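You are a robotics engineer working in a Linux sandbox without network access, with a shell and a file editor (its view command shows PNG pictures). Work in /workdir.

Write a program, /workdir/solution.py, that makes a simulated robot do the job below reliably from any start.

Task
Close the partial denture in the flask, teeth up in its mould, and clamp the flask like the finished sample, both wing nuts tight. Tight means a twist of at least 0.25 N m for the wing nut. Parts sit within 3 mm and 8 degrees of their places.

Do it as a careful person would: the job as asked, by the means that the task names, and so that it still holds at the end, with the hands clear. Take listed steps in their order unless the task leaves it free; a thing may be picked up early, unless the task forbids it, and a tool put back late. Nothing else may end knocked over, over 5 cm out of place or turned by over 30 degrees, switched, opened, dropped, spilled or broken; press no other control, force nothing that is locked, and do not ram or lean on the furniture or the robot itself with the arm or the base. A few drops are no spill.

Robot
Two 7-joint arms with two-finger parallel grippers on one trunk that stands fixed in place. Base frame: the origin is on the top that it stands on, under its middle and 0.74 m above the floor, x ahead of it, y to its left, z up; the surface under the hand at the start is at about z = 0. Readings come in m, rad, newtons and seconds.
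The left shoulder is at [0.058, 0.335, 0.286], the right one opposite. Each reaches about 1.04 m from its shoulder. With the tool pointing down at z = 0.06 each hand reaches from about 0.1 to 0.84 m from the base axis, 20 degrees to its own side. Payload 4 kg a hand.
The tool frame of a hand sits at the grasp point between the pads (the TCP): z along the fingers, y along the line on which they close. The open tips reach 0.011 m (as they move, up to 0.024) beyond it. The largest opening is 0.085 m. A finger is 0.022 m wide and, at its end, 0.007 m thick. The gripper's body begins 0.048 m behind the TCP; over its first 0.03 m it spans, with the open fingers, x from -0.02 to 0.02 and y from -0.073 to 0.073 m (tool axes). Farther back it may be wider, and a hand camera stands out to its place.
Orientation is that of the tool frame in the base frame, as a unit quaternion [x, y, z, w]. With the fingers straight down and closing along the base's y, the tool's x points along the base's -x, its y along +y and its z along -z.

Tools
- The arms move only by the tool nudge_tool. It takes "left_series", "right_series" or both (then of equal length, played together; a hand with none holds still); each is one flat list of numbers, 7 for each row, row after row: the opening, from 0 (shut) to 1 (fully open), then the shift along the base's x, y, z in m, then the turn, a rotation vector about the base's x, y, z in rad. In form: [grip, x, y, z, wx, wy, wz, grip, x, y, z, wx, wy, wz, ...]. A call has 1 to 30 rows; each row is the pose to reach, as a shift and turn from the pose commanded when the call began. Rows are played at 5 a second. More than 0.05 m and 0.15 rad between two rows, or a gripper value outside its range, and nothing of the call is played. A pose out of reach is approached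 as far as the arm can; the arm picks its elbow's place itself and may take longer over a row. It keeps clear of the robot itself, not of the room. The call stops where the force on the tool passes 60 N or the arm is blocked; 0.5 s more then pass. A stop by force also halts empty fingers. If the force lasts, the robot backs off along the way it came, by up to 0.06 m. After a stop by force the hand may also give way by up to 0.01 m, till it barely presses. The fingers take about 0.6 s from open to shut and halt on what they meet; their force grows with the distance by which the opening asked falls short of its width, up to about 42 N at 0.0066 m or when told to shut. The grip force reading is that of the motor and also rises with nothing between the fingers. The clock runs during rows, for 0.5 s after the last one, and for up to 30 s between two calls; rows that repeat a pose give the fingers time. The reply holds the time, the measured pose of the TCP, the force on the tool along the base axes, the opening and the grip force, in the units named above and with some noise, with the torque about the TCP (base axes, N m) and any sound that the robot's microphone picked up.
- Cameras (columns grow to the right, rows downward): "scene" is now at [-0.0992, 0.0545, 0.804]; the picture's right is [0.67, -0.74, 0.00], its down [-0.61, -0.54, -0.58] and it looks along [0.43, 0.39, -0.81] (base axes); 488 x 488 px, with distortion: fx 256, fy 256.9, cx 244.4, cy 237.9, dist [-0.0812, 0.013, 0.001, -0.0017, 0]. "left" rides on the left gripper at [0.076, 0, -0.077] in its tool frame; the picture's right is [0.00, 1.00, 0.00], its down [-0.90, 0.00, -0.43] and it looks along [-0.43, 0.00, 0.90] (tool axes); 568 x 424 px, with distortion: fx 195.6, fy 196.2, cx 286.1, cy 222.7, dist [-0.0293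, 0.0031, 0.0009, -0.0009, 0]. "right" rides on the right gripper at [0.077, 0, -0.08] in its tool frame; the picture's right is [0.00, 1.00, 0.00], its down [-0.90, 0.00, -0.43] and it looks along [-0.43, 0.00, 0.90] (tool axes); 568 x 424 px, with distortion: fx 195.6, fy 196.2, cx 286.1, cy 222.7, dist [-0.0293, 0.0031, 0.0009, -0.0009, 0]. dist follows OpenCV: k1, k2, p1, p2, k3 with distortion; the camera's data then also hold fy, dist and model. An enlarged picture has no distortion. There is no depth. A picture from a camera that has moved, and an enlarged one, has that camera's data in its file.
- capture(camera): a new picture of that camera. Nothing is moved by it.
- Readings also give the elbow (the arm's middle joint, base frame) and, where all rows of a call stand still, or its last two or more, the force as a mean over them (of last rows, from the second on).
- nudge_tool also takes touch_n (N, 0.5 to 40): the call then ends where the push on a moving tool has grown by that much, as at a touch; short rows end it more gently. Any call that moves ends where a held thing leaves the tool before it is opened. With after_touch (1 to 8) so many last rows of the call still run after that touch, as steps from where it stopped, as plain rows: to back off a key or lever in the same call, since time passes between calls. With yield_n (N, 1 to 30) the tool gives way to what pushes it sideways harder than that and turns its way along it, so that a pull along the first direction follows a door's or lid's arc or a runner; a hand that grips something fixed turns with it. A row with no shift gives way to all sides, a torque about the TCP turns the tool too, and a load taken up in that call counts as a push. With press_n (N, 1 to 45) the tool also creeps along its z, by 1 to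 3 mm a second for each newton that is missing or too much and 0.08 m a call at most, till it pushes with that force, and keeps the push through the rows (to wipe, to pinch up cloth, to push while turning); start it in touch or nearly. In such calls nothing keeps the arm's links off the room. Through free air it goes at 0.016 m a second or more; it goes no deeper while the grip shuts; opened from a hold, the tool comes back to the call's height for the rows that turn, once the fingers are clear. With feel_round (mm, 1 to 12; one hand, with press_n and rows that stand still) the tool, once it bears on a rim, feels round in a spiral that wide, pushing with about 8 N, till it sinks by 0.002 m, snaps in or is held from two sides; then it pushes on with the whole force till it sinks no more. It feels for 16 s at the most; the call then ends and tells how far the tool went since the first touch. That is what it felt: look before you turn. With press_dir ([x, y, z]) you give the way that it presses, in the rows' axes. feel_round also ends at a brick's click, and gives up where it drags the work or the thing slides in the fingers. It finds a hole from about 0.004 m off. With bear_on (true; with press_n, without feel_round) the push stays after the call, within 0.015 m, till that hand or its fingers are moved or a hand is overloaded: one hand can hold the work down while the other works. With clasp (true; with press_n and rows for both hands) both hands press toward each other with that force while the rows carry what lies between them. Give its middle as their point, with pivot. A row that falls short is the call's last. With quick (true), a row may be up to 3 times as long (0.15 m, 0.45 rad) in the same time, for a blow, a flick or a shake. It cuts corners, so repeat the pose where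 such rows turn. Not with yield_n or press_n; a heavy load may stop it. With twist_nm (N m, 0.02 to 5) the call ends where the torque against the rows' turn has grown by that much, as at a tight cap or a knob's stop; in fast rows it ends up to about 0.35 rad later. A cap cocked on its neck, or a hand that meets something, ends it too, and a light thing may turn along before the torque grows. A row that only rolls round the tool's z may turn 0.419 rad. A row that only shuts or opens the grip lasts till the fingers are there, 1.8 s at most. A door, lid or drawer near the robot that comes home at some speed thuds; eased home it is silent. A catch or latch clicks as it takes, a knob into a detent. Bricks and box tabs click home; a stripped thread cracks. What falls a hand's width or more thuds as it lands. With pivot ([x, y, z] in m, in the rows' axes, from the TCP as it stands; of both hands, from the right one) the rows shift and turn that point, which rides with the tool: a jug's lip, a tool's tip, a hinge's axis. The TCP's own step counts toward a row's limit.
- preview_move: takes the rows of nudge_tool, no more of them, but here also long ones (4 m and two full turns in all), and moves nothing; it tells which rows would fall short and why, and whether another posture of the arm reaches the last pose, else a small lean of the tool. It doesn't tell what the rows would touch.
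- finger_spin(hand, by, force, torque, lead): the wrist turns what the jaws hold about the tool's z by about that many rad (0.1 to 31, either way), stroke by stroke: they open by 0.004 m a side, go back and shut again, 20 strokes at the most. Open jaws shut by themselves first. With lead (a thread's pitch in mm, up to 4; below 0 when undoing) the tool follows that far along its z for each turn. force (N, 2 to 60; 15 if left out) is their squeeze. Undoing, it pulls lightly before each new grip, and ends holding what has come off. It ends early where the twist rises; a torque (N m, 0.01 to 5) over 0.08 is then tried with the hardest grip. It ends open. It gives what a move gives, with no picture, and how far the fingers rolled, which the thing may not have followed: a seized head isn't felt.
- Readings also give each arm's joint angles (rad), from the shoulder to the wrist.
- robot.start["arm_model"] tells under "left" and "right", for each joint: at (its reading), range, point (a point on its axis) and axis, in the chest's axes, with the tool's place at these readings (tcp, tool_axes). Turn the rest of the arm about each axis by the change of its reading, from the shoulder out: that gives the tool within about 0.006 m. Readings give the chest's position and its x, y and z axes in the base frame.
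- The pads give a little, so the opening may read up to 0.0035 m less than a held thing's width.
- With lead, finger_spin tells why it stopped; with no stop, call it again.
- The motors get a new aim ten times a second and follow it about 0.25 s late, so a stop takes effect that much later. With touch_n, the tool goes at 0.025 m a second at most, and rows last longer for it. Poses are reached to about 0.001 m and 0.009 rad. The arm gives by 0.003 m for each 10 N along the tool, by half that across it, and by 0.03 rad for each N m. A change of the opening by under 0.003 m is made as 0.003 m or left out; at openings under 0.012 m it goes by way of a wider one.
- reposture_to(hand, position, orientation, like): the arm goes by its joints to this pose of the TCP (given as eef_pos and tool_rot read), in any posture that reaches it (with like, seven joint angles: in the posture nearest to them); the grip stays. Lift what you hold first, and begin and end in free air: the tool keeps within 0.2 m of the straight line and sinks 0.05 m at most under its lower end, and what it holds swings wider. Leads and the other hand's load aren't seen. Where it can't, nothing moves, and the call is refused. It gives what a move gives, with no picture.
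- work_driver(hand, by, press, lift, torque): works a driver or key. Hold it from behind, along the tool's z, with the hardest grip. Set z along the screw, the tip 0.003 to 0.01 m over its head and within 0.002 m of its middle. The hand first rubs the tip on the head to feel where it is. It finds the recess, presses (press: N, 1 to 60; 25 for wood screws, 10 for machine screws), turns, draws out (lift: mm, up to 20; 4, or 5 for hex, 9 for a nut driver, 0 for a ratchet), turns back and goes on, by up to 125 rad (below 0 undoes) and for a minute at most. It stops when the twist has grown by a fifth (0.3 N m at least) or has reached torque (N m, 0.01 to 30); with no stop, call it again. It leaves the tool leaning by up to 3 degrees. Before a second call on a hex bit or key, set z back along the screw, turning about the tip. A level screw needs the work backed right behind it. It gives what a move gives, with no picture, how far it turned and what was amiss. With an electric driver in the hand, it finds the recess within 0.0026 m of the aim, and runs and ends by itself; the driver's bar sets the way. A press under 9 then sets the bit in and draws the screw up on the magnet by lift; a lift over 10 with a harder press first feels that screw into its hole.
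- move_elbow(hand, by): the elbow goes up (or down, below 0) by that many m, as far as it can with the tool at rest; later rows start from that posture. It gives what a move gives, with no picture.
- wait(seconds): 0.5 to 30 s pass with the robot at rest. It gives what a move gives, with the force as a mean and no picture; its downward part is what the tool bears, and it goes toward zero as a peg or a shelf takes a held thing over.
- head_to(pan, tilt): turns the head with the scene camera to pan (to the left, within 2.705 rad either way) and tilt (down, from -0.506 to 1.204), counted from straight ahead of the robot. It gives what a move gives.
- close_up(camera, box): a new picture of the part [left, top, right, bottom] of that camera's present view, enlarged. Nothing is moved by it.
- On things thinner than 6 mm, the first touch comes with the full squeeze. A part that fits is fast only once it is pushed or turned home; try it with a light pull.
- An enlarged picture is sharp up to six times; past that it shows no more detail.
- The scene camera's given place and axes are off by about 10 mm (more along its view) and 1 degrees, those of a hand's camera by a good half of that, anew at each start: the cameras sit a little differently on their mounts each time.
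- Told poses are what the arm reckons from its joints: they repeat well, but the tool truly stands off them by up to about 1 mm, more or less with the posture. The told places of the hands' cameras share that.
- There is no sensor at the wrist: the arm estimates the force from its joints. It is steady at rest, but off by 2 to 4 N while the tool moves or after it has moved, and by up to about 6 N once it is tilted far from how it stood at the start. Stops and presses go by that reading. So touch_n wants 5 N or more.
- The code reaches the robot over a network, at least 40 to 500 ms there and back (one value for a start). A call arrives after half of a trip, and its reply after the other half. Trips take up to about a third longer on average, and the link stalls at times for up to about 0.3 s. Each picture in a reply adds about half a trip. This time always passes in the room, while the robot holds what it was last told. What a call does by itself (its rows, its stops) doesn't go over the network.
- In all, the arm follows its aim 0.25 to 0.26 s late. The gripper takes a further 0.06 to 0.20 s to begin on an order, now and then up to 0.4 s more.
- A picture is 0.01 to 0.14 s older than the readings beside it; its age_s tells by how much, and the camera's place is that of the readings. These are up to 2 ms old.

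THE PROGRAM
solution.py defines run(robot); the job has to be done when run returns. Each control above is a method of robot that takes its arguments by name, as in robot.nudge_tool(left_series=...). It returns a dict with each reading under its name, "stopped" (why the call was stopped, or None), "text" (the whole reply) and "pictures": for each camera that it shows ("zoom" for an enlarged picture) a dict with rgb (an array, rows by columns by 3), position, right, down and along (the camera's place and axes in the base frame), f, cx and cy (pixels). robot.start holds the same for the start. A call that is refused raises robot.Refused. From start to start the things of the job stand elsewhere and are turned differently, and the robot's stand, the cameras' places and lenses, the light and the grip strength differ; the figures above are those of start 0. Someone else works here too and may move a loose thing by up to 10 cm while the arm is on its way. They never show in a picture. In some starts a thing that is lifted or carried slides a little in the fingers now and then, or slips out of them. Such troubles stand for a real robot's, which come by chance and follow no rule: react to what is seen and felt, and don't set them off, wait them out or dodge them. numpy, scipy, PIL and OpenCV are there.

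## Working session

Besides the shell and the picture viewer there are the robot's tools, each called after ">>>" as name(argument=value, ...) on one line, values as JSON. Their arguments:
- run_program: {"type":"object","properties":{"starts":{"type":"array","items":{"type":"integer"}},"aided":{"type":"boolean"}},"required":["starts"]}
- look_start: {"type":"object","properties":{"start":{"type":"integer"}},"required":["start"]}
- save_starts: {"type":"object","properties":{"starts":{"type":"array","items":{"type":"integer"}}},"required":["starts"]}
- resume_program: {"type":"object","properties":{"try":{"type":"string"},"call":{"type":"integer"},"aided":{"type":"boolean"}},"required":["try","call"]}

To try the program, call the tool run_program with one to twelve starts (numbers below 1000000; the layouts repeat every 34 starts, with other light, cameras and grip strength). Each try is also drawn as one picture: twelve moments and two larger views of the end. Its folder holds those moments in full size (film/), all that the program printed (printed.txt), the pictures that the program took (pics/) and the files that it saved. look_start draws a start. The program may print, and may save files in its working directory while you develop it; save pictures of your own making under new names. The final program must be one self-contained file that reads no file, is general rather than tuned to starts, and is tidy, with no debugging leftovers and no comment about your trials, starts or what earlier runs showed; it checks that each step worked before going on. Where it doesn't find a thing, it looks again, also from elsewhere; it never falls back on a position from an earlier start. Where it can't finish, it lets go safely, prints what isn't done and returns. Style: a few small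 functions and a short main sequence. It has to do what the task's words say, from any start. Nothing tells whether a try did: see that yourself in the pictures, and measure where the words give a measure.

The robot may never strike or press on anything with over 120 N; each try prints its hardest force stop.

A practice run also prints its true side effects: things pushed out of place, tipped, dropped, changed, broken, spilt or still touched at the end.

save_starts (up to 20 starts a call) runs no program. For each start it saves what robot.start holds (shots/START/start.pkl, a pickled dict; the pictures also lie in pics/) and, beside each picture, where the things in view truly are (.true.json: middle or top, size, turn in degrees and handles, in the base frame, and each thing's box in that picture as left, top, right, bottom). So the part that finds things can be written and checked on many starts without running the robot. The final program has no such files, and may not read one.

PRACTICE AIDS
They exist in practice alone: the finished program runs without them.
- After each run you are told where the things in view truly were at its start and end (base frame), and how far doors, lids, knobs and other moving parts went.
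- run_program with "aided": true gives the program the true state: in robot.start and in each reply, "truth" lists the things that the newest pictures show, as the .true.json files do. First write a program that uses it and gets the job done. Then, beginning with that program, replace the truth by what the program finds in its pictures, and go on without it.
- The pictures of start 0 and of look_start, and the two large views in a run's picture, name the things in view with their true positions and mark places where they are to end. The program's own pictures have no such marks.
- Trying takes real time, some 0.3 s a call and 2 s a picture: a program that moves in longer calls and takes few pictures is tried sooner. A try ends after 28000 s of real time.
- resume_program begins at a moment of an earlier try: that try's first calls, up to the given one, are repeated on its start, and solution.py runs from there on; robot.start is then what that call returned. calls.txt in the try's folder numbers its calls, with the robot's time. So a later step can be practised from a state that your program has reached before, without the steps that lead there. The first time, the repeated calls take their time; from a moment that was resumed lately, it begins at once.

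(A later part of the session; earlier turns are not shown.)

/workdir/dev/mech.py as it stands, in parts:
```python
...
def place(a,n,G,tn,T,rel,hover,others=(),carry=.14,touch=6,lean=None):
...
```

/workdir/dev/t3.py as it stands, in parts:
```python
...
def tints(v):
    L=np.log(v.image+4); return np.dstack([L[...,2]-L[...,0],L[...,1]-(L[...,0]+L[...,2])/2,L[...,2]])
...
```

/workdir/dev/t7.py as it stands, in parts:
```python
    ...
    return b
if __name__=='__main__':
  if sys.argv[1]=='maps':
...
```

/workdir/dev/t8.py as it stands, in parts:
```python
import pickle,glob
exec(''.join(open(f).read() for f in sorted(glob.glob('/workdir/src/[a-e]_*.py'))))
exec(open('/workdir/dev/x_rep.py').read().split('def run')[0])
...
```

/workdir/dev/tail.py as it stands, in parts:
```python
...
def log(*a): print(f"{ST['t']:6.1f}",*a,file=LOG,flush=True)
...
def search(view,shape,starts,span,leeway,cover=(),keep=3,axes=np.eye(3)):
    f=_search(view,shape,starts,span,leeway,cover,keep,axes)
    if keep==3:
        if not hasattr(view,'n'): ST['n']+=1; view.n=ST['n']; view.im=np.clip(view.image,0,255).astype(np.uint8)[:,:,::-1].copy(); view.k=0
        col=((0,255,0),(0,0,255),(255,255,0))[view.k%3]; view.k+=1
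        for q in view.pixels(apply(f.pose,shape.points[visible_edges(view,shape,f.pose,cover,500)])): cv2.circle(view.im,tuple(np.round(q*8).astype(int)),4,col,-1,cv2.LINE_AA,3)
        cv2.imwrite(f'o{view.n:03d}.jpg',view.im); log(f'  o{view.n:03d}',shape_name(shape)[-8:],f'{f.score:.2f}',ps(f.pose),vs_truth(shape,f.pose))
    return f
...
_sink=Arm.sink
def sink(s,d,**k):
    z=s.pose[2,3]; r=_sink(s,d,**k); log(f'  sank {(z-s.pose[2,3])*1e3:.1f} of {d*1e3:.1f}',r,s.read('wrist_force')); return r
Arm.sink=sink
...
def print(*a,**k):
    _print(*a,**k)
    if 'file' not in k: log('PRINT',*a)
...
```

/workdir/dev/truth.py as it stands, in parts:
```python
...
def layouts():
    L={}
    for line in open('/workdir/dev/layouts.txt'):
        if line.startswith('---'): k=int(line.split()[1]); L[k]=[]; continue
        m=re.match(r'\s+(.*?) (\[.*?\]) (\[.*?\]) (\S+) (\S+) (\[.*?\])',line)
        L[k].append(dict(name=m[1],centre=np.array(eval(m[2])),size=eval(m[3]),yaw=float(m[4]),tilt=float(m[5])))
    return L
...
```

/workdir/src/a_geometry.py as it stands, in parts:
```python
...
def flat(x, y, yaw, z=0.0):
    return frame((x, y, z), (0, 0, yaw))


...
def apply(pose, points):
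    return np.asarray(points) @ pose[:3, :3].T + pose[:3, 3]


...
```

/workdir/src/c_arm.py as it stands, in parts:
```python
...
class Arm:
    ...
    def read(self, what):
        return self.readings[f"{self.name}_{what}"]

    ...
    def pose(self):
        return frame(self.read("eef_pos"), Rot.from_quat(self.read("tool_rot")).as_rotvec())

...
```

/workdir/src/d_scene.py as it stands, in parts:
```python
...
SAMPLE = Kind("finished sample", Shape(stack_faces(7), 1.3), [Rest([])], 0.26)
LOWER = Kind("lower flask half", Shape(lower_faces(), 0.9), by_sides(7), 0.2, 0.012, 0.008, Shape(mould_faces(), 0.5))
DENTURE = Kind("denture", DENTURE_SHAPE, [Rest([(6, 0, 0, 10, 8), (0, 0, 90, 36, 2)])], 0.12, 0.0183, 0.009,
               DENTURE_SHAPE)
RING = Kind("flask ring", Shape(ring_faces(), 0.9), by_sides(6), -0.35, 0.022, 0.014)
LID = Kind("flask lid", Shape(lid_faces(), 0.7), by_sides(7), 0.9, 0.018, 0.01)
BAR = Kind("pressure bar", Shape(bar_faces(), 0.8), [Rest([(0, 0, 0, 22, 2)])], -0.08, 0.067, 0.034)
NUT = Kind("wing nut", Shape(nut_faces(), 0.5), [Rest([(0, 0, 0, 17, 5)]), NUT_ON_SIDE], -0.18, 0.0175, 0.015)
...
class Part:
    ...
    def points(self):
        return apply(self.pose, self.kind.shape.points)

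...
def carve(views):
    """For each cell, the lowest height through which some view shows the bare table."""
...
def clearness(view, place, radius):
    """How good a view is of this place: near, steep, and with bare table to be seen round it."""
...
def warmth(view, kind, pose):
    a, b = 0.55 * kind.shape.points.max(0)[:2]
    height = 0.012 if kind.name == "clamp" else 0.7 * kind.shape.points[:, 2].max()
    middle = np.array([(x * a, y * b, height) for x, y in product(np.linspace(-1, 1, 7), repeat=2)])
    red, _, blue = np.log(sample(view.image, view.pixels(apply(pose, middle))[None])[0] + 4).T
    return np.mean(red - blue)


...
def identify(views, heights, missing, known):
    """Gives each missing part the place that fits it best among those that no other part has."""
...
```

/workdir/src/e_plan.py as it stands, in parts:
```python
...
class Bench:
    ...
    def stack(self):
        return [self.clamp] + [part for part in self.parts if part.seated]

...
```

>>> run_program(starts=[0,2,3,4,5,6,7,8,9,10,11,12], aided=true)

```text
start 0: the program crashed; ended at 135 s after 100 calls; force stops 0; side effects: wj flask lower is still touched; picture: runs/028_start0/film.png
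truly, at the start (base frame, m): flask clamp middle [0.429, 0.599, 0.047], turned 1.0 degrees; lower flask half middle [0.467, 0.446, 0.016], turned 173.0 degrees; partial denture middle [0.223, 0.511, 0.008], turned -144.0 degrees; flask ring middle [0.246, 0.714, 0.012], turned -63.0 degrees; flask lid middle [0.338, 0.425, 0.008], turned 58.0 degrees; pressure bar middle [0.211, 0.355, 0.005], turned 92.0 degrees; wing nut middle [0.254, 0.597, 0.009], turned 69.0 degrees; wing nut middle [0.353, 0.73, 0.009], turned 139.0 degrees; folded yellow t-shirt middle [0.352, -0.105, 0.031], turned 91.0 degrees; folded yellow t-shirt middle [0.349, -0.109, 0.01], turned 89.0 degrees; finished sample middle [0.104, 0.52, 0.049], turned 105.0 degrees
truly, at the end (base frame, m): flask clamp middle [0.429, 0.599, 0.047], turned 1.0 degrees; lower flask half middle [0.429, 0.599, 0.036], turned -179.0 degrees; partial denture middle [0.223, 0.511, 0.008], turned -144.0 degrees; flask ring middle [0.246, 0.714, 0.012], turned -63.0 degrees; flask lid middle [0.338, 0.425, 0.008], turned 58.0 degrees; pressure bar middle [0.211, 0.355, 0.005], turned 92.0 degrees; wing nut middle [0.254, 0.597, 0.009], turned 69.0 degrees; wing nut middle [0.353, 0.73, 0.009], turned 139.0 degrees; finished sample middle [0.104, 0.52, 0.049], turned 105.0 degrees; sample sign middle [-0.011, 0.52, 0.081], turned 90.0 degrees
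truly, parts that move: teal box right back ear turns from 90 (shut) to 0 (open) degrees: 0 at the start, 0 to 0 on the way, 0 at the end
Traceback (most recent call last):
  File "solution.py", line 1555, in run
    try: _run(spy)
         ~~~~^^^^^
  File "solution.py", line 1437, in run
    do_job(bench)
    ~~~~~~^^^^^^^
  File "solution.py", line 1427, in do_job
    repeat(bench, lambda: bring_on(bench, part), lambda: part.seated)
    ~~~~~~^^^^^^^^^^^^^^^^^^^^^^^^^^^^^^^^^^^^^^^^^^^^^^^^^^^^^^^^^^^
  File "solution.py", line 1413, in repeat
    step()
    ~~~~^^
  File "solution.py", line 1427, in <lambda>
    repeat(bench, lambda: bring_on(bench, part), lambda: part.seated)
                          ~~~~~~~~^^^^^^^^^^^^^
  File "solution.py", line 1490, in w
    r=f(*a,**k)
  File "solution.py", line 1302, in bring_on
    put_in_place(bench, move.arm, move.goal)
    ~~~~~~~~~~~~^^^^^^^^^^^^^^^^^^^^^^^^^^^^
  File "solution.py", line 1273, in put_in_place
    arm.sink(arm.pose[2, 3] - tool[2, 3] + 0.003, touch)
    ~~~~~~~~^^^^^^^^^^^^^^^^^^^^^^^^^^^^^^^^^^^^^^^^^^^^
TypeError: sink() takes 2 positional arguments but 3 were given

start 2: the program crashed; ended at 169 s after 94 calls; force stops 0; side effects: wj flask lower is still touched; picture: runs/028_start2/film.png
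truly, at the start (base frame, m): flask clamp middle [0.449, 0.626, 0.047], turned 101.0 degrees; lower flask half middle [0.482, 0.28, 0.016], turned -41.0 degrees; partial denture middle [0.247, 0.594, 0.008], turned 112.0 degrees; flask ring middle [0.383, 0.404, 0.012], turned -125.0 degrees; flask lid middle [0.356, 0.295, 0.008], turned -29.0 degrees; pressure bar middle [0.241, 0.318, 0.005], turned 76.0 degrees; wing nut middle [0.385, 0.505, 0.009], turned -19.0 degrees; wing nut middle [0.47, 0.487, 0.009], turned -131.0 degrees; folded yellow t-shirt middle [0.352, -0.105, 0.031], turned 91.0 degrees; folded yellow t-shirt middle [0.349, -0.109, 0.01], turned 89.0 degrees; finished sample middle [0.104, 0.52, 0.049], turned 105.0 degrees
truly, at the end (base frame, m): flask clamp middle [0.449, 0.626, 0.047], turned 101.0 degrees; lower flask half middle [0.449, 0.625, 0.036], turned 101.0 degrees; partial denture middle [0.247, 0.594, 0.008], turned 112.0 degrees; flask ring middle [0.383, 0.404, 0.012], turned -125.0 degrees; flask lid middle [0.356, 0.295, 0.008], turned -29.0 degrees; pressure bar middle [0.241, 0.318, 0.005], turned 76.0 degrees; wing nut middle [0.385, 0.505, 0.009], turned -19.0 degrees; wing nut middle [0.47, 0.487, 0.009], turned -131.0 degrees; finished sample middle [0.104, 0.52, 0.049], turned 105.0 degrees
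Traceback (most recent call last):
  File "solution.py", line 1555, in run
    try: _run(spy)
         ~~~~^^^^^
  File "solution.py", line 1437, in run
    do_job(bench)
    ~~~~~~^^^^^^^
  File "solution.py", line 1427, in do_job
    repeat(bench, lambda: bring_on(bench, part), lambda: part.seated)
    ~~~~~~^^^^^^^^^^^^^^^^^^^^^^^^^^^^^^^^^^^^^^^^^^^^^^^^^^^^^^^^^^^
  File "solution.py", line 1413, in repeat
    step()
    ~~~~^^
  File "solution.py", line 1427, in <lambda>
    repeat(bench, lambda: bring_on(bench, part), lambda: part.seated)
                          ~~~~~~~~^^^^^^^^^^^^^
  File "solution.py", line 1490, in w
    r=f(*a,**k)
  File "solution.py", line 1302, in bring_on
    put_in_place(bench, move.arm, move.goal)
    ~~~~~~~~~~~~^^^^^^^^^^^^^^^^^^^^^^^^^^^^
  File "solution.py", line 1273, in put_in_place
    arm.sink(arm.pose[2, 3] - tool[2, 3] + 0.003, touch)
    ~~~~~~~~^^^^^^^^^^^^^^^^^^^^^^^^^^^^^^^^^^^^^^^^^^^^
TypeError: sink() takes 2 positional arguments but 3 were given

start 3: the program ran to its end; ended at 664 s after 634 calls; force stops 0; side effects: none; picture: runs/028_start3/film.png
truly, at the start (base frame, m): flask clamp middle [0.318, 0.403, 0.047], turned -15.0 degrees; lower flask half middle [0.368, 0.531, 0.016], turned -92.0 degrees; partial denture middle [0.342, 0.648, 0.008], turned 2.0 degrees; flask ring middle [0.261, 0.704, 0.012], turned -132.0 degrees; flask lid middle [0.459, 0.386, 0.008], turned -77.0 degrees; pressure bar middle [0.187, 0.381, 0.005], turned 90.0 degrees; wing nut middle [0.438, 0.714, 0.009], turned -59.0 degrees; wing nut middle [0.163, 0.668, 0.009], turned 120.0 degrees; folded yellow t-shirt middle [0.302, -0.055, 0.031], turned 91.0 degrees; folded yellow t-shirt middle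 [0.299, -0.059, 0.01], turned 89.0 degrees
truly, at the end (base frame, m): flask clamp middle [0.318, 0.403, 0.047], turned -15.0 degrees; lower flask half middle [0.368, 0.531, 0.016], turned -92.0 degrees; partial denture middle [0.342, 0.648, 0.008], turned 2.0 degrees; flask ring middle [0.261, 0.704, 0.012], turned -132.0 degrees; flask lid middle [0.459, 0.386, 0.008], turned -77.0 degrees; pressure bar middle [0.187, 0.381, 0.005], turned 90.0 degrees; wing nut middle [0.438, 0.714, 0.009], turned -59.0 degrees; wing nut middle [0.163, 0.668, 0.009], turned 120.0 degrees; folded yellow t-shirt middle [0.302, -0.055, 0.031], turned 91.0 degrees; folded yellow t-shirt middle [0.299, -0.059, 0.01], turned 89.0 degrees; finished sample middle [0.054, 0.57, 0.049], turned 105.0 degrees; sample sign middle [-0.061, 0.57, 0.081], turned 90.0 degrees
Trouble: not found: wing nut, wing nut
Trouble: not found: wing nut
Trouble: not found: wing nut
Stopped, as not found: wing nut. Not done: the lower flask half is not in its place; the denture is not in its place; the flask ring is not in its place; the flask lid is not in its place; the pressure bar is not in its place; the wing nut is not in its place; the wing nut is not in its place

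start 4: the program crashed; ended at 178 s after 156 calls; force stops 0; side effects: wj flask lower is still touched; picture: runs/028_start4/film.png
truly, at the start (base frame, m): flask clamp middle [0.364, 0.5, 0.047], turned 90.0 degrees; lower flask half middle [0.407, 0.652, 0.016], turned -6.0 degrees; partial denture middle [0.442, 0.47, 0.008], turned 159.0 degrees; flask ring middle [0.275, 0.664, 0.012], turned 45.0 degrees; flask lid middle [0.467, 0.384, 0.008], turned 25.0 degrees; pressure bar middle [0.276, 0.366, 0.005], turned 85.0 degrees; wing nut middle [0.258, 0.538, 0.009], turned -18.0 degrees; wing nut middle [0.34, 0.358, 0.009], turned -148.0 degrees; folded yellow t-shirt middle [0.352, -0.105, 0.031], turned 91.0 degrees; folded yellow t-shirt middle [0.349, -0.109, 0.01], turned 89.0 degrees; finished sample middle [0.104, 0.52, 0.049], turned 105.0 degrees
truly, at the end (base frame, m): flask clamp middle [0.364, 0.5, 0.047], turned 90.0 degrees; lower flask half middle [0.363, 0.5, 0.036], turned 90.0 degrees; partial denture middle [0.442, 0.47, 0.008], turned 159.0 degrees; flask ring middle [0.275, 0.664, 0.012], turned 45.0 degrees; flask lid middle [0.467, 0.384, 0.008], turned 25.0 degrees; pressure bar middle [0.276, 0.366, 0.005], turned 85.0 degrees; wing nut middle [0.258, 0.538, 0.009], turned -18.0 degrees; wing nut middle [0.34, 0.358, 0.009], turned -148.0 degrees; finished sample middle [0.104, 0.52, 0.049], turned 105.0 degrees; sample sign middle [-0.011, 0.52, 0.081], turned 90.0 degrees
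truly, parts that move: teal box right back ear turns from 90 (shut) to 0 (open) degrees: 0 at the start, 0 to 0 on the way, 0 at the end
Traceback (most recent call last):
  File "solution.py", line 1555, in run
    try: _run(spy)
         ~~~~^^^^^
  File "solution.py", line 1437, in run
    do_job(bench)
    ~~~~~~^^^^^^^
  File "solution.py", line 1427, in do_job
    repeat(bench, lambda: bring_on(bench, part), lambda: part.seated)
    ~~~~~~^^^^^^^^^^^^^^^^^^^^^^^^^^^^^^^^^^^^^^^^^^^^^^^^^^^^^^^^^^^
  File "solution.py", line 1413, in repeat
    step()
    ~~~~^^
  File "solution.py", line 1427, in <lambda>
    repeat(bench, lambda: bring_on(bench, part), lambda: part.seated)
                          ~~~~~~~~^^^^^^^^^^^^^
  File "solution.py", line 1490, in w
    r=f(*a,**k)
  File "solution.py", line 1302, in bring_on
    put_in_place(bench, move.arm, move.goal)
    ~~~~~~~~~~~~^^^^^^^^^^^^^^^^^^^^^^^^^^^^
  File "solution.py", line 1273, in put_in_place
    arm.sink(arm.pose[2, 3] - tool[2, 3] + 0.003, touch)
    ~~~~~~~~^^^^^^^^^^^^^^^^^^^^^^^^^^^^^^^^^^^^^^^^^^^^
TypeError: sink() takes 2 positional arguments but 3 were given

start 5: the program crashed; ended at 147 s after 97 calls; force stops 0; side effects: wj flask lower is still touched; picture: runs/028_start5/film.png
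truly, at the start (base frame, m): flask clamp middle [0.426, 0.554, 0.047], turned 92.0 degrees; lower flask half middle [0.319, 0.548, 0.016], turned -104.0 degrees; partial denture middle [0.253, 0.639, 0.008], turned 155.0 degrees; flask ring middle [0.179, 0.664, 0.012], turned 83.0 degrees; flask lid middle [0.45, 0.405, 0.008], turned 74.0 degrees; pressure bar middle [0.278, 0.313, 0.005], turned 67.0 degrees; wing nut middle [0.528, 0.441, 0.009], turned -174.0 degrees; wing nut middle [0.403, 0.824, 0.009], turned 46.0 degrees; finished sample middle [0.104, 0.52, 0.049], turned 105.0 degrees; sample sign middle [-0.011, 0.52, 0.081], turned 90.0 degrees; folded yellow t-shirt middle [0.352, -0.105, 0.031], turned 91.0 degrees; gauze box middle [-0.046, 0.74, 0.03], turned 81.0 degrees; folded yellow t-shirt middle [0.349, -0.109, 0.01], turned 89.0 degrees
truly, at the end (base frame, m): flask clamp middle [0.426, 0.554, 0.047], turned 92.0 degrees; lower flask half middle [0.426, 0.553, 0.035], turned -88.0 degrees; partial denture middle [0.253, 0.639, 0.008], turned 155.0 degrees; flask ring middle [0.179, 0.664, 0.012], turned 83.0 degrees; flask lid middle [0.45, 0.405, 0.008], turned 74.0 degrees; pressure bar middle [0.278, 0.313, 0.005], turned 67.0 degrees; wing nut middle [0.528, 0.441, 0.009], turned -174.0 degrees; wing nut middle [0.403, 0.824, 0.009], turned 46.0 degrees; finished sample middle [0.104, 0.52, 0.049], turned 105.0 degrees; sample sign middle [-0.011, 0.52, 0.081], turned 90.0 degrees
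truly, parts that move: teal box right back ear turns from 90 (shut) to 0 (open) degrees: 0 at the start, 0 to 0 on the way, 0 at the end
Traceback (most recent call last):
  File "solution.py", line 1555, in run
    try: _run(spy)
         ~~~~^^^^^
  File "solution.py", line 1437, in run
    do_job(bench)
    ~~~~~~^^^^^^^
  File "solution.py", line 1427, in do_job
    repeat(bench, lambda: bring_on(bench, part), lambda: part.seated)
    ~~~~~~^^^^^^^^^^^^^^^^^^^^^^^^^^^^^^^^^^^^^^^^^^^^^^^^^^^^^^^^^^^
  File "solution.py", line 1413, in repeat
    step()
    ~~~~^^
  File "solution.py", line 1427, in <lambda>
    repeat(bench, lambda: bring_on(bench, part), lambda: part.seated)
                          ~~~~~~~~^^^^^^^^^^^^^
  File "solution.py", line 1490, in w
    r=f(*a,**k)
  File "solution.py", line 1302, in bring_on
    put_in_place(bench, move.arm, move.goal)
    ~~~~~~~~~~~~^^^^^^^^^^^^^^^^^^^^^^^^^^^^
  File "solution.py", line 1273, in put_in_place
    arm.sink(arm.pose[2, 3] - tool[2, 3] + 0.003, touch)
    ~~~~~~~~^^^^^^^^^^^^^^^^^^^^^^^^^^^^^^^^^^^^^^^^^^^^
TypeError: sink() takes 2 positional arguments but 3 were given

start 6: the program crashed; ended at 135 s after 90 calls; force stops 0; side effects: wj flask lower is still touched; picture: runs/028_start6/film.png
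truly, at the start (base frame, m): flask clamp middle [0.423, 0.483, 0.047], turned 83.0 degrees; lower flask half middle [0.446, 0.309, 0.016], turned 18.0 degrees; partial denture middle [0.497, 0.697, 0.008], turned -89.0 degrees; flask ring middle [0.286, 0.585, 0.012], turned 111.0 degrees; flask lid middle [0.201, 0.312, 0.008], turned 111.0 degrees; pressure bar middle [0.281, 0.316, 0.005], turned 91.0 degrees; wing nut middle [0.524, 0.585, 0.009], turned 116.0 degrees; wing nut middle [0.525, 0.455, 0.009], turned -3.0 degrees; finished sample middle [0.154, 0.47, 0.049], turned 105.0 degrees; folded yellow t-shirt middle [0.402, -0.155, 0.031], turned 91.0 degrees; folded yellow t-shirt middle [0.399, -0.159, 0.01], turned 89.0 degrees; sample sign middle [0.039, 0.47, 0.081], turned 90.0 degrees
truly, at the end (base frame, m): flask clamp middle [0.423, 0.483, 0.047], turned 83.0 degrees; lower flask half middle [0.423, 0.482, 0.036], turned 83.0 degrees; partial denture middle [0.497, 0.697, 0.008], turned -89.0 degrees; flask ring middle [0.286, 0.585, 0.012], turned 111.0 degrees; flask lid middle [0.201, 0.312, 0.008], turned 111.0 degrees; pressure bar middle [0.281, 0.316, 0.005], turned 91.0 degrees; wing nut middle [0.524, 0.585, 0.009], turned 116.0 degrees; wing nut middle [0.525, 0.455, 0.009], turned -3.0 degrees; finished sample middle [0.154, 0.47, 0.049], turned 105.0 degrees; sample sign middle [0.039, 0.47, 0.081], turned 90.0 degrees
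truly, parts that move: teal box right back ear turns from 90 (shut) to 0 (open) degrees: 0 at the start, 0 to 0 on the way, 0 at the end; teal box right lid wing turns from 90 (shut) to 0 (open) degrees: 0 at the start, 0 to 0 on the way, 0 at the end
Traceback (most recent call last):
  File "solution.py", line 1555, in run
    try: _run(spy)
         ~~~~^^^^^
  File "solution.py", line 1437, in run
    do_job(bench)
    ~~~~~~^^^^^^^
  File "solution.py", line 1427, in do_job
    repeat(bench, lambda: bring_on(bench, part), lambda: part.seated)
    ~~~~~~^^^^^^^^^^^^^^^^^^^^^^^^^^^^^^^^^^^^^^^^^^^^^^^^^^^^^^^^^^^
  File "solution.py", line 1413, in repeat
    step()
    ~~~~^^
  File "solution.py", line 1427, in <lambda>
    repeat(bench, lambda: bring_on(bench, part), lambda: part.seated)
                          ~~~~~~~~^^^^^^^^^^^^^
  File "solution.py", line 1490, in w
    r=f(*a,**k)
  File "solution.py", line 1302, in bring_on
    put_in_place(bench, move.arm, move.goal)
    ~~~~~~~~~~~~^^^^^^^^^^^^^^^^^^^^^^^^^^^^
  File "solution.py", line 1273, in put_in_place
    arm.sink(arm.pose[2, 3] - tool[2, 3] + 0.003, touch)
    ~~~~~~~~^^^^^^^^^^^^^^^^^^^^^^^^^^^^^^^^^^^^^^^^^^^^
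TypeError: sink() takes 2 positional arguments but 3 were given

start 7: the program crashed; ended at 130 s after 90 calls; force stops 0; side effects: wj flask lower is still touched; picture: runs/028_start7/film.png
truly, at the start (base frame, m): flask clamp middle [0.37, 0.39, 0.047], turned 86.0 degrees; lower flask half middle [0.504, 0.294, 0.016], turned 6.0 degrees; partial denture middle [0.524, 0.674, 0.008], turned -92.0 degrees; flask ring middle [0.294, 0.788, 0.012], turned -1.0 degrees; flask lid middle [0.444, 0.549, 0.008], turned 52.0 degrees; pressure bar middle [0.229, 0.485, 0.005], turned 121.0 degrees; wing nut middle [0.378, 0.669, 0.009], turned -109.0 degrees; wing nut middle [0.469, 0.453, 0.009], turned -17.0 degrees; folded yellow t-shirt middle [0.352, -0.105, 0.031], turned 91.0 degrees; folded yellow t-shirt middle [0.349, -0.109, 0.01], turned 89.0 degrees
truly, at the end (base frame, m): flask clamp middle [0.37, 0.39, 0.047], turned 86.0 degrees; lower flask half middle [0.369, 0.39, 0.036], turned 87.0 degrees; partial denture middle [0.524, 0.674, 0.008], turned -92.0 degrees; flask ring middle [0.294, 0.788, 0.012], turned -1.0 degrees; flask lid middle [0.444, 0.549, 0.008], turned 52.0 degrees; pressure bar middle [0.229, 0.485, 0.005], turned 121.0 degrees; wing nut middle [0.378, 0.669, 0.009], turned -109.0 degrees; wing nut middle [0.469, 0.453, 0.009], turned -17.0 degrees; finished sample middle [0.104, 0.52, 0.049], turned 105.0 degrees; sample sign middle [-0.011, 0.52, 0.081], turned 90.0 degrees; pumice tub middle [-0.036, 0.21, 0.05], turned 110.0 degrees
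Traceback (most recent call last):
  File "solution.py", line 1555, in run
    try: _run(spy)
         ~~~~^^^^^
  File "solution.py", line 1437, in run
    do_job(bench)
    ~~~~~~^^^^^^^
  File "solution.py", line 1427, in do_job
    repeat(bench, lambda: bring_on(bench, part), lambda: part.seated)
    ~~~~~~^^^^^^^^^^^^^^^^^^^^^^^^^^^^^^^^^^^^^^^^^^^^^^^^^^^^^^^^^^^
  File "solution.py", line 1413, in repeat
    step()
    ~~~~^^
  File "solution.py", line 1427, in <lambda>
    repeat(bench, lambda: bring_on(bench, part), lambda: part.seated)
                          ~~~~~~~~^^^^^^^^^^^^^
  File "solution.py", line 1490, in w
    r=f(*a,**k)
  File "solution.py", line 1302, in bring_on
    put_in_place(bench, move.arm, move.goal)
    ~~~~~~~~~~~~^^^^^^^^^^^^^^^^^^^^^^^^^^^^
  File "solution.py", line 1273, in put_in_place
    arm.sink(arm.pose[2, 3] - tool[2, 3] + 0.003, touch)
    ~~~~~~~~^^^^^^^^^^^^^^^^^^^^^^^^^^^^^^^^^^^^^^^^^^^^
TypeError: sink() takes 2 positional arguments but 3 were given

start 8: the program ran to its end; ended at 721 s after 740 calls; force stops 0; side effects: none; picture: runs/028_start8/film.png
truly, at the start (base frame, m): flask clamp middle [0.226, -0.392, 0.047], turned -17.0 degrees; lower flask half middle [0.036, -0.192, 0.016], turned -96.0 degrees; partial denture middle [0.241, -0.573, 0.008], turned 138.0 degrees; flask ring middle [0.325, -0.275, 0.012], turned 66.0 degrees; flask lid middle [0.199, -0.237, 0.008], turned 42.0 degrees; pressure bar middle [0.247, -0.133, 0.005], turned -43.0 degrees; wing nut middle [0.348, -0.608, 0.009], turned 49.0 degrees; wing nut middle [0.417, -0.387, 0.009], turned -13.0 degrees; sample sign middle [0.517, -0.077, 0.081], turned -45.0 degrees; finished sample middle [0.436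, -0.158, 0.049], turned -30.0 degrees; gauze box middle [0.697, -0.208, 0.03], turned -54.0 degrees; pumice tub middle [0.315, 0.16, 0.05], turned -25.0 degrees
truly, at the end (base frame, m): flask clamp middle [0.226, -0.392, 0.047], turned -17.0 degrees; lower flask half middle [0.036, -0.192, 0.016], turned -96.0 degrees; flask ring middle [0.325, -0.275, 0.012], turned 66.0 degrees; flask lid middle [0.199, -0.237, 0.008], turned 42.0 degrees; pressure bar middle [0.247, -0.133, 0.005], turned -43.0 degrees; wing nut middle [0.417, -0.387, 0.009], turned -13.0 degrees; mask box middle [0.262, 0.488, 0.04], turned 139.0 degrees; pumice tub middle [0.315, 0.16, 0.05], turned -25.0 degrees; finished sample middle [0.436, -0.158, 0.049], turned -30.0 degrees; sample sign middle [0.517, -0.077, 0.081], turned -45.0 degrees
truly, parts that move: teal box inner wall turns from 90 (shut) to 0 (open) degrees: -0 at the start, -0 to -0 on the way, -0 at the end; teal box wall top turns from 90 (shut) to 0 (open) degrees: -0 at the start, -0 to -0 on the way, -0 at the end; teal box front wall turns from 90 (shut) to 0 (open) degrees: -0 at the start, -0 to -0 on the way, -0 at the end
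Trouble: not found: clamp
Trouble: not found: clamp
Trouble: not found: clamp
Stopped, as not found: clamp. Not done: the lower flask half is not in its place; the denture is not in its place; the flask ring is not in its place; the flask lid is not in its place; the pressure bar is not in its place; the wing nut is not in its place; the wing nut is not in its place

start 9: the program crashed; ended at 222 s after 193 calls; force stops 0; side effects: wj flask lower is still touched; picture: runs/028_start9/film.png
truly, at the start (base frame, m): flask clamp middle [0.423, -0.396, 0.047], turned 1.0 degrees; lower flask half middle [0.223, -0.029, 0.016], turned 103.0 degrees; partial denture middle [0.4, -0.629, 0.008], turned -155.0 degrees; flask ring middle [0.253, -0.435, 0.012], turned 36.0 degrees; flask lid middle [0.34, -0.261, 0.008], turned 130.0 degrees; pressure bar middle [0.141, -0.141, 0.005], turned -65.0 degrees; wing nut middle [0.309, -0.514, 0.009], turned -78.0 degrees; wing nut middle [0.178, -0.31, 0.009], turned 111.0 degrees; sample sign middle [0.517, -0.077, 0.081], turned -45.0 degrees; finished sample middle [0.436, -0.158, 0.049], turned -30.0 degrees; gauze box middle [0.697, -0.208, 0.03], turned -54.0 degrees; pumice tub middle [0.315, 0.16, 0.05], turned -25.0 degrees
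truly, at the end (base frame, m): flask clamp middle [0.423, -0.396, 0.047], turned 1.0 degrees; lower flask half middle [0.422, -0.396, 0.035], turned 1.0 degrees; partial denture middle [0.4, -0.629, 0.008], turned -155.0 degrees; flask ring middle [0.253, -0.435, 0.012], turned 36.0 degrees; flask lid middle [0.34, -0.261, 0.008], turned 130.0 degrees; pressure bar middle [0.141, -0.141, 0.005], turned -65.0 degrees; wing nut middle [0.309, -0.514, 0.009], turned -78.0 degrees; wing nut middle [0.178, -0.31, 0.009], turned 111.0 degrees; finished sample middle [0.436, -0.158, 0.049], turned -30.0 degrees; mask box middle [0.262, 0.488, 0.04], turned 139.0 degrees; sample sign middle [0.517, -0.077, 0.081], turned -45.0 degrees; gauze box middle [0.697, -0.208, 0.03], turned -54.0 degrees
truly, parts that move: teal box front wall turns from 90 (shut) to 0 (open) degrees: -0 at the start, -0 to -0 on the way, -0 at the end
Traceback (most recent call last):
  File "solution.py", line 1555, in run
    try: _run(spy)
         ~~~~^^^^^
  File "solution.py", line 1437, in run
    do_job(bench)
    ~~~~~~^^^^^^^
  File "solution.py", line 1427, in do_job
    repeat(bench, lambda: bring_on(bench, part), lambda: part.seated)
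    ~~~~~~^^^^^^^^^^^^^^^^^^^^^^^^^^^^^^^^^^^^^^^^^^^^^^^^^^^^^^^^^^^
  File "solution.py", line 1413, in repeat
    step()
    ~~~~^^
  File "solution.py", line 1427, in <lambda>
    repeat(bench, lambda: bring_on(bench, part), lambda: part.seated)
                          ~~~~~~~~^^^^^^^^^^^^^
  File "solution.py", line 1490, in w
    r=f(*a,**k)
  File "solution.py", line 1302, in bring_on
    put_in_place(bench, move.arm, move.goal)
    ~~~~~~~~~~~~^^^^^^^^^^^^^^^^^^^^^^^^^^^^
  File "solution.py", line 1273, in put_in_place
    arm.sink(arm.pose[2, 3] - tool[2, 3] + 0.003, touch)
    ~~~~~~~~^^^^^^^^^^^^^^^^^^^^^^^^^^^^^^^^^^^^^^^^^^^^
TypeError: sink() takes 2 positional arguments but 3 were given

start 10: the program ran to its end; ended at 723 s after 634 calls; force stops 0; side effects: none; picture: runs/028_start10/film.png
truly, at the start (base frame, m): flask clamp middle [0.284, 0.552, 0.047], turned -143.0 degrees; lower flask half middle [0.504, 0.569, 0.016], turned -22.0 degrees; partial denture middle [0.172, 0.67, 0.008], turned 59.0 degrees; flask ring middle [0.409, 0.748, 0.012], turned -148.0 degrees; flask lid middle [0.474, 0.306, 0.008], turned -76.0 degrees; pressure bar middle [0.332, 0.37, 0.005], turned 96.0 degrees; wing nut middle [0.407, 0.492, 0.009], turned 135.0 degrees; wing nut middle [0.498, 0.723, 0.009], turned -19.0 degrees; folded yellow t-shirt middle [0.352, -0.105, 0.031], turned 91.0 degrees; folded yellow t-shirt middle [0.349, -0.109, 0.01], turned 89.0 degrees; finished sample middle [0.104, 0.52, 0.049], turned 105.0 degrees
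truly, at the end (base frame, m): flask clamp middle [0.284, 0.552, 0.047], turned -143.0 degrees; lower flask half middle [0.504, 0.569, 0.016], turned -22.0 degrees; partial denture middle [0.172, 0.67, 0.008], turned 59.0 degrees; flask ring middle [0.409, 0.748, 0.012], turned -148.0 degrees; flask lid middle [0.474, 0.306, 0.008], turned -76.0 degrees; pressure bar middle [0.332, 0.37, 0.005], turned 96.0 degrees; wing nut middle [0.407, 0.492, 0.009], turned 135.0 degrees; wing nut middle [0.498, 0.723, 0.009], turned -19.0 degrees; finished sample middle [0.104, 0.52, 0.049], turned 105.0 degrees; folded yellow t-shirt middle [0.352, -0.105, 0.031], turned 91.0 degrees; folded yellow t-shirt middle [0.349, -0.109, 0.01], turned 89.0 degrees; sample sign middle [-0.011, 0.52, 0.081], turned 90.0 degrees; pumice tub middle [-0.036, 0.21, 0.05], turned 110.0 degrees
truly, parts that move: teal box right back ear turns from 90 (shut) to 0 (open) degrees: 0 at the start, 0 to 0 on the way, 0 at the end
Trouble: not found: wing nut
Trouble: not found: wing nut
Trouble: not found: wing nut
Stopped, as not found: wing nut. Not done: the lower flask half is not in its place; the denture is not in its place; the flask ring is not in its place; the flask lid is not in its place; the pressure bar is not in its place; the wing nut is not in its place; the wing nut is not in its place

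start 11: the program crashed; ended at 88 s after 60 calls; force stops 0; side effects: wj flask lower is still touched; picture: runs/028_start11/film.png
truly, at the start (base frame, m): flask clamp middle [0.457, 0.628, 0.047], turned -158.0 degrees; lower flask half middle [0.515, 0.279, 0.016], turned 166.0 degrees; partial denture middle [0.201, 0.579, 0.008], turned -138.0 degrees; flask ring middle [0.292, 0.689, 0.012], turned 55.0 degrees; flask lid middle [0.371, 0.306, 0.008], turned -77.0 degrees; pressure bar middle [0.333, 0.437, 0.005], turned 62.0 degrees; wing nut middle [0.454, 0.769, 0.009], turned 26.0 degrees; wing nut middle [0.528, 0.417, 0.009], turned 84.0 degrees; folded yellow t-shirt middle [0.352, -0.105, 0.031], turned 91.0 degrees; folded yellow t-shirt middle [0.349, -0.109, 0.01], turned 89.0 degrees; finished sample middle [0.104, 0.52, 0.049], turned 105.0 degrees
truly, at the end (base frame, m): flask clamp middle [0.457, 0.628, 0.047], turned -158.0 degrees; lower flask half middle [0.457, 0.628, 0.035], turned -158.0 degrees; partial denture middle [0.201, 0.579, 0.008], turned -138.0 degrees; flask ring middle [0.292, 0.689, 0.012], turned 55.0 degrees; flask lid middle [0.371, 0.306, 0.008], turned -77.0 degrees; pressure bar middle [0.333, 0.437, 0.005], turned 62.0 degrees; wing nut middle [0.454, 0.769, 0.009], turned 26.0 degrees; wing nut middle [0.528, 0.417, 0.009], turned 84.0 degrees; finished sample middle [0.104, 0.52, 0.049], turned 105.0 degrees
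Traceback (most recent call last):
  File "solution.py", line 1555, in run
    try: _run(spy)
         ~~~~^^^^^
  File "solution.py", line 1437, in run
    do_job(bench)
    ~~~~~~^^^^^^^
  File "solution.py", line 1427, in do_job
    repeat(bench, lambda: bring_on(bench, part), lambda: part.seated)
    ~~~~~~^^^^^^^^^^^^^^^^^^^^^^^^^^^^^^^^^^^^^^^^^^^^^^^^^^^^^^^^^^^
  File "solution.py", line 1413, in repeat
    step()
    ~~~~^^
  File "solution.py", line 1427, in <lambda>
    repeat(bench, lambda: bring_on(bench, part), lambda: part.seated)
                          ~~~~~~~~^^^^^^^^^^^^^
  File "solution.py", line 1490, in w
    r=f(*a,**k)
  File "solution.py", line 1302, in bring_on
    put_in_place(bench, move.arm, move.goal)
    ~~~~~~~~~~~~^^^^^^^^^^^^^^^^^^^^^^^^^^^^
  File "solution.py", line 1273, in put_in_place
    arm.sink(arm.pose[2, 3] - tool[2, 3] + 0.003, touch)
    ~~~~~~~~^^^^^^^^^^^^^^^^^^^^^^^^^^^^^^^^^^^^^^^^^^^^
TypeError: sink() takes 2 positional arguments but 3 were given

start 12: the program crashed; ended at 176 s after 102 calls; force stops 0; side effects: wj flask lower is still touched; picture: runs/028_start12/film.png
truly, at the start (base frame, m): flask clamp middle [0.347, 0.722, 0.047], turned -138.0 degrees; lower flask half middle [0.428, 0.242, 0.016], turned 123.0 degrees; partial denture middle [0.462, 0.358, 0.008], turned -166.0 degrees; flask ring middle [0.484, 0.478, 0.012], turned -34.0 degrees; flask lid middle [0.372, 0.504, 0.008], turned 115.0 degrees; pressure bar middle [0.252, 0.311, 0.005], turned 61.0 degrees; wing nut middle [0.326, 0.592, 0.009], turned -142.0 degrees; wing nut middle [0.289, 0.459, 0.009], turned -155.0 degrees; folded yellow t-shirt middle [0.352, -0.105, 0.031], turned 91.0 degrees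; folded yellow t-shirt middle [0.349, -0.109, 0.01], turned 89.0 degrees
truly, at the end (base frame, m): flask clamp middle [0.347, 0.722, 0.047], turned -138.0 degrees; lower flask half middle [0.347, 0.721, 0.035], turned -138.0 degrees; partial denture middle [0.462, 0.358, 0.008], turned -166.0 degrees; flask ring middle [0.484, 0.478, 0.012], turned -34.0 degrees; flask lid middle [0.372, 0.504, 0.008], turned 115.0 degrees; pressure bar middle [0.252, 0.311, 0.005], turned 61.0 degrees; wing nut middle [0.326, 0.592, 0.009], turned -142.0 degrees; wing nut middle [0.289, 0.459, 0.009], turned -155.0 degrees; finished sample middle [0.104, 0.52, 0.049], turned 105.0 degrees; gauze box middle [-0.046, 0.74, 0.03], turned 81.0 degrees; sample sign middle [-0.011, 0.52, 0.081], turned 90.0 degrees
truly, parts that move: teal box right back ear turns from 90 (shut) to 0 (open) degrees: 0 at the start, 0 to 0 on the way, 0 at the end
Traceback (most recent call last):
  File "solution.py", line 1555, in run
    try: _run(spy)
         ~~~~^^^^^
  File "solution.py", line 1437, in run
    do_job(bench)
    ~~~~~~^^^^^^^
  File "solution.py", line 1427, in do_job
    repeat(bench, lambda: bring_on(bench, part), lambda: part.seated)
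    ~~~~~~^^^^^^^^^^^^^^^^^^^^^^^^^^^^^^^^^^^^^^^^^^^^^^^^^^^^^^^^^^^
  File "solution.py", line 1413, in repeat
    step()
    ~~~~^^
  File "solution.py", line 1427, in <lambda>
    repeat(bench, lambda: bring_on(bench, part), lambda: part.seated)
                          ~~~~~~~~^^^^^^^^^^^^^
  File "solution.py", line 1490, in w
    r=f(*a,**k)
  File "solution.py", line 1302, in bring_on
    put_in_place(bench, move.arm, move.goal)
    ~~~~~~~~~~~~^^^^^^^^^^^^^^^^^^^^^^^^^^^^
  File "solution.py", line 1273, in put_in_place
    arm.sink(arm.pose[2, 3] - tool[2, 3] + 0.003, touch)
    ~~~~~~~~^^^^^^^^^^^^^^^^^^^^^^^^^^^^^^^^^^^^^^^^^^^^
TypeError: sink() takes 2 positional arguments but 3 were given
```

```bash
cd /workdir; sed -i 's/^def sink(s,d,\*\*k):/def sink(s,d,*a,**k):/; s/r=_sink(s,d,\*\*k)/r=_sink(s,d,*a,**k)/' dev/tail.py; cat dev/truth.py; for k in 0 2 3 4 5 6 7 8 9 10 11 12; do echo "$k: $(grep -c IDENT runs/028_start$k/log.txt) idents; $(grep MOUNT runs/028_start$k/log.txt | awk '{printf "%s ",$4}') $(tail -1 runs/028_start$k/log.txt)"; done
```

```text
import re,ast,numpy as np
def layouts():
    L={}
    for line in open('/workdir/dev/layouts.txt'):
        if line.startswith('---'): k=int(line.split()[1]); L[k]=[]; continue
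        m=re.match(r'\s+(.*?) (\[.*?\]) (\[.*?\]) (\S+) (\S+) (\[.*?\])',line)
        L[k].append(dict(name=m[1],centre=np.array(eval(m[2])),size=eval(m[3]),yaw=float(m[4]),tilt=float(m[5])))
    return L
SHORT={'flask clamp':'clamp','lower flask half':'lower','partial denture':'denture','flask ring':'ring','flask lid':'lid','pressure bar':'bar','wing nut':'nut'}
0: 1 idents; 0.78 0.84   135.0 END real 289 calls 100 previews 16
2: 1 idents; 0.81 0.86   169.0 END real 313 calls 94 previews 15
3: 9 idents; 0.73 0.91   662.3 END real 1121 calls 634 previews 97
4: 2 idents; 0.79 0.87   177.5 END real 347 calls 156 previews 24
5: 1 idents; 0.87 0.77   146.6 END real 325 calls 97 previews 16
6: 1 idents; 0.88 0.83   135.4 END real 311 calls 90 previews 15
7: 1 idents; 0.8 0.83   129.6 END real 295 calls 90 previews 15
8: 9 idents; 0.77 0.88   720.2 END real 1180 calls 740 previews 115
9: 2 idents; 0.84 0.91   222.1 END real 478 calls 193 previews 30
10: 9 idents; 0.8 0.89   720.8 END real 1120 calls 634 previews 97
11: 1 idents; 0.76    88.4 END real 184 calls 60 previews 10
12: 1 idents; 0.88 0.82   176.1 END real 312 calls 102 previews 16
```

```bash
cd /workdir; cat > dev/t9.py <<'E'
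# offline identify on saved views: t9.py runs/028_start3/views1.pkl ...
import pickle,glob,sys,re,time
sys.path.insert(0,'/workdir/dev'); from truth import layouts
exec(''.join(open(f).read() for f in sorted(glob.glob('/workdir/src/[a-e]_*.py'))))
np.set_printoptions(precision=1,suppress=True,linewidth=200)
class A: mount_error=np.zeros(6)
def load(f):
    vs=[]
    for d in pickle.load(open(f,'rb')):
        v=object.__new__(View); v.arm=A; v.tool,v.width,v.f,v.centre=d['tool'],d['width'],d['f'],d['centre']; v.mount=inv(v.tool)@d['camera']
        v.image=cv2.imdecode(d['im'],1).astype(np.float32); v.size=np.array(v.image.shape[1::-1]); vs.append(v)
    return vs
def fresh(): return [Part(k) for k in (stack(0),LOWER,DENTURE,RING,LID,BAR,NUT,NUT,SAMPLE)]
if __name__=='__main__':
  _ex=examine
  for f in sys.argv[1:]:
    k=int(re.search(r'start(\d+)',f)[1])%34; T=layouts()[k]; views=load(f); H=carve(views); parts=fresh(); t0=time.time(); rec=[]
    def examine(views,kind,rest,place):
        r=_ex(views,kind,rest,place); rec.append((kind,rest,place,r)); return r
    identify(views,H,parts,[]); out=[]
    for p in parts:
        c=[t for t in T if p.kind.name in t['name']]
        if p.seen:
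            P=apply(p.pose,(p.kind.shape.points.min(0)+p.kind.shape.points.max(0))/2); e=min([norm(P[:2]-t['centre'][:2]) for t in c] or [0])
            sc=max(r.score for kk,_,_,r in rec if kk is p.kind and norm(r.pose[:2,3]-p.pose[:2,3])<.002)
            out.append(f'{p.kind.name[-4:]} {e*1e3:.0f}/{sc:.2f}'+('' if p.rest is p.kind.rests[1 if p.kind is NUT else 0] else ' REST%d'%p.kind.rests.index(p.rest)))
        else:
            out.append(f'{p.kind.name[-4:]} MISSING '+str([(round(norm(pl[:2,3]-t['centre'][:2])*1e3),round(float(r.score),2)) for t in c for kk,rest,pl,r in rec if kk is p.kind and norm(pl[:2,3]-t['centre'][:2])<.025]))
    print(f[5:],len(views),f'{time.time()-t0:.0f}s',' | '.join(out),flush=True)
E
(python dev/t9.py runs/028_start{3,8,4}/views1.pkl > /tmp/a.txt & python dev/t9.py runs/028_start{10,9}/views1.pkl runs/028_start3/views2.pkl > /tmp/b.txt; wait); cat /tmp/a.txt /tmp/b.txt; grep -A9 IDENT runs/028_start3/log.txt | grep -v "at left\|at right" | head -16 | cut -c1-150
```

```text
028_start3/views1.pkl 16 38s lamp 2/0.54 | half MISSING [(4, 0.35)] | ture 1/0.58 | ring MISSING [(6, 0.29)] |  lid 2/0.70 |  bar 1/0.70 |  nut MISSING [(3, 0.18), (3, 0.3), (1, -0.03), (1, -0.03)] |  nut MISSING [(3, 0.18), (3, 0.3), (1, -0.03), (1, -0.03)] | mple 0/0.49
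028_start8/views1.pkl 32 38s lamp MISSING [] | half 2/0.77 | ture 1/0.71 | ring 2/0.69 |  lid 2/0.71 |  bar 2/0.74 |  nut 1/0.75 |  nut 1/0.67 | mple 2/0.59
028_start4/views1.pkl 16 37s lamp 0/0.75 | half 0/0.82 | ture MISSING [(2, 0.36)] | ring 1/0.72 |  lid 1/0.77 |  bar 3/0.46 |  nut 2/0.69 |  nut 1/0.68 | mple 1/0.59
028_start10/views1.pkl 16 41s lamp 1/0.58 | half 1/0.81 | ture MISSING [(2, 0.35)] | ring MISSING [(11, 0.62)] |  lid 1/0.75 |  bar 3/0.74 |  nut MISSING [(1, 0.22), (5, 0.35), (3, 0.24), (4, 0.35)] |  nut MISSING [(1, 0.22), (5, 0.35), (3, 0.24), (4, 0.35)] | mple 1/0.54
028_start9/views1.pkl 36 40s lamp 1/0.69 | half 2/0.80 | ture 1/0.68 | ring 1/0.69 |  lid 1/0.76 |  bar 2/0.57 |  nut 1/0.69 |  nut 2/0.62 | mple 1/0.62
028_start3/views2.pkl 48 35s lamp 2/0.45 | half 4/0.71 | ture 1/0.59 | ring MISSING [(6, 0.3)] |  lid 2/0.71 |  bar 2/0.66 |  nut MISSING [(3, 0.2), (3, 0.3), (1, 0.22), (2, 0.31)] |  nut MISSING [(3, 0.2), (3, 0.3), (1, 0.22), (2, 0.31)] | mple 0/0.48
  43.0 IDENT 16 views
  43.0     clamp [315.8 403.1 0.0 | -14.2 0.0 0.0] err [-2.2  0.1 -0.1] yaw 1 tilt 0
  43.0     lower flask half MISSING
  43.0     denture [341.5 647.1 0.0 | 2.8 0.0 0.0] err [-0.5 -0.9 -0.3] yaw 1 tilt 0
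  43.0     flask ring MISSING
  43.0     flask lid [457.0 386.1 0.0 | 102.6 0.0 0.0] err [-2.   0.1 -0.5] yaw 180 tilt 0
  43.0     pressure bar [186.2 379.9 0.0 | -90.0 0.0 0.0] err [-0.8 -1.1  0.1] yaw 180 tilt 0
  43.0     wing nut MISSING
  43.0     wing nut MISSING
  43.0     finished sample [53.3 569.4 0.0 | -75.7 0.0 0.0] 
--
 144.7 IDENT 48 views
 144.7     lower flask half [366.0 528.0 0.0 | -92.8 0.0 0.0] err [-2. -3.  0.] yaw -1 tilt 0
 144.7     flask ring [260.7 700.3 0.0 | -131.8 0.0 0.0] err [-0.3 -3.7  0. ] yaw 0 tilt 0
 144.7     wing nut MISSING
 144.7     wing nut MISSING
```

```bash
cd /workdir; cat > dev/t10.py <<'E'
__name__='x'; exec(open('/workdir/dev/t9.py').read())
K={k.name:k for k in (stack(0),LOWER,DENTURE,RING,LID,BAR,NUT,SAMPLE)}
for f in sys.argv[1:]:
    k=int(re.search(r'start(\d+)',f)[1])%34; T=layouts()[k]; views=load(f); H=carve(views); out=[]; tints=[]
    for t in T:
        kind=next((v for n,v in K.items() if n in t['name']),None)
        if not kind: continue
        rest=kind.rests[1 if kind is NUT else 0]; place=flat(*t['centre'][:2],np.radians(t['yaw'])); radius=norm(kind.shape.points[:,:2],axis=1).max()
        vs=sorted(views,key=lambda v:-clearness(v,place[:3,3],radius+.008))[:2]
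        fs=[search(v,kind.shape,[place@flat(0,0,a)@rest.pose for a in (0,np.pi)],.007,(.01,.01,.0001,.0005,.0005,.2),keep=2) for v in vs]
        s=''
        for v,ft in zip(vs,fs):
            r,g,b=np.log(np.median(v.image[v.bare>0],axis=0)+4); tints.append(r-b); s+=f' {ft.score*100:.0f}/{(warmth(v,kind,ft.pose)-(r-b))*100:.0f}'
        out.append(kind.name[-4:]+s)
    print(k,f'tint {min(tints):.2f}..{max(tints):.2f}','|'.join(out),flush=True)
E
(python dev/t10.py runs/028_start{0,2,3,4,5,6}/views1.pkl runs/026_start1/views1.pkl > /tmp/a.txt & python dev/t10.py runs/028_start{7,8,9,10,11,12}/views1.pkl > /tmp/b.txt; wait); cat /tmp/a.txt /tmp/b.txt; python - <<'E'
import cv2
a=cv2.imread('/workdir/runs/028_start8/carve2.png'); b=cv2.imread('/workdir/runs/028_start10/carve1.png'); cv2.imwrite('/workdir/dev/m1.png',cv2.hconcat([a[60:420,250:750],b[60:420,50:550]]))
E
```

```text
Traceback (most recent call last):
  File "/workdir/dev/t10.py", line 1, in <module>
    __name__='x'; exec(open('/workdir/dev/t9.py').read())
                  ~~~~^^^^^^^^^^^^^^^^^^^^^^^^^^^^^^^^^^^
  File "<string>", line 4, in <module>
  File "<string>", line 648, in <module>
AttributeError: 'NoneType' object has no attribute '__dict__'. Did you mean: '__dir__'?
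Traceback (most recent call last):
  File "/workdir/dev/t10.py", line 1, in <module>
    __name__='x'; exec(open('/workdir/dev/t9.py').read())
                  ~~~~^^^^^^^^^^^^^^^^^^^^^^^^^^^^^^^^^^^
  File "<string>", line 4, in <module>
  File "<string>", line 648, in <module>
AttributeError: 'NoneType' object has no attribute '__dict__'. Did you mean: '__dir__'?
```

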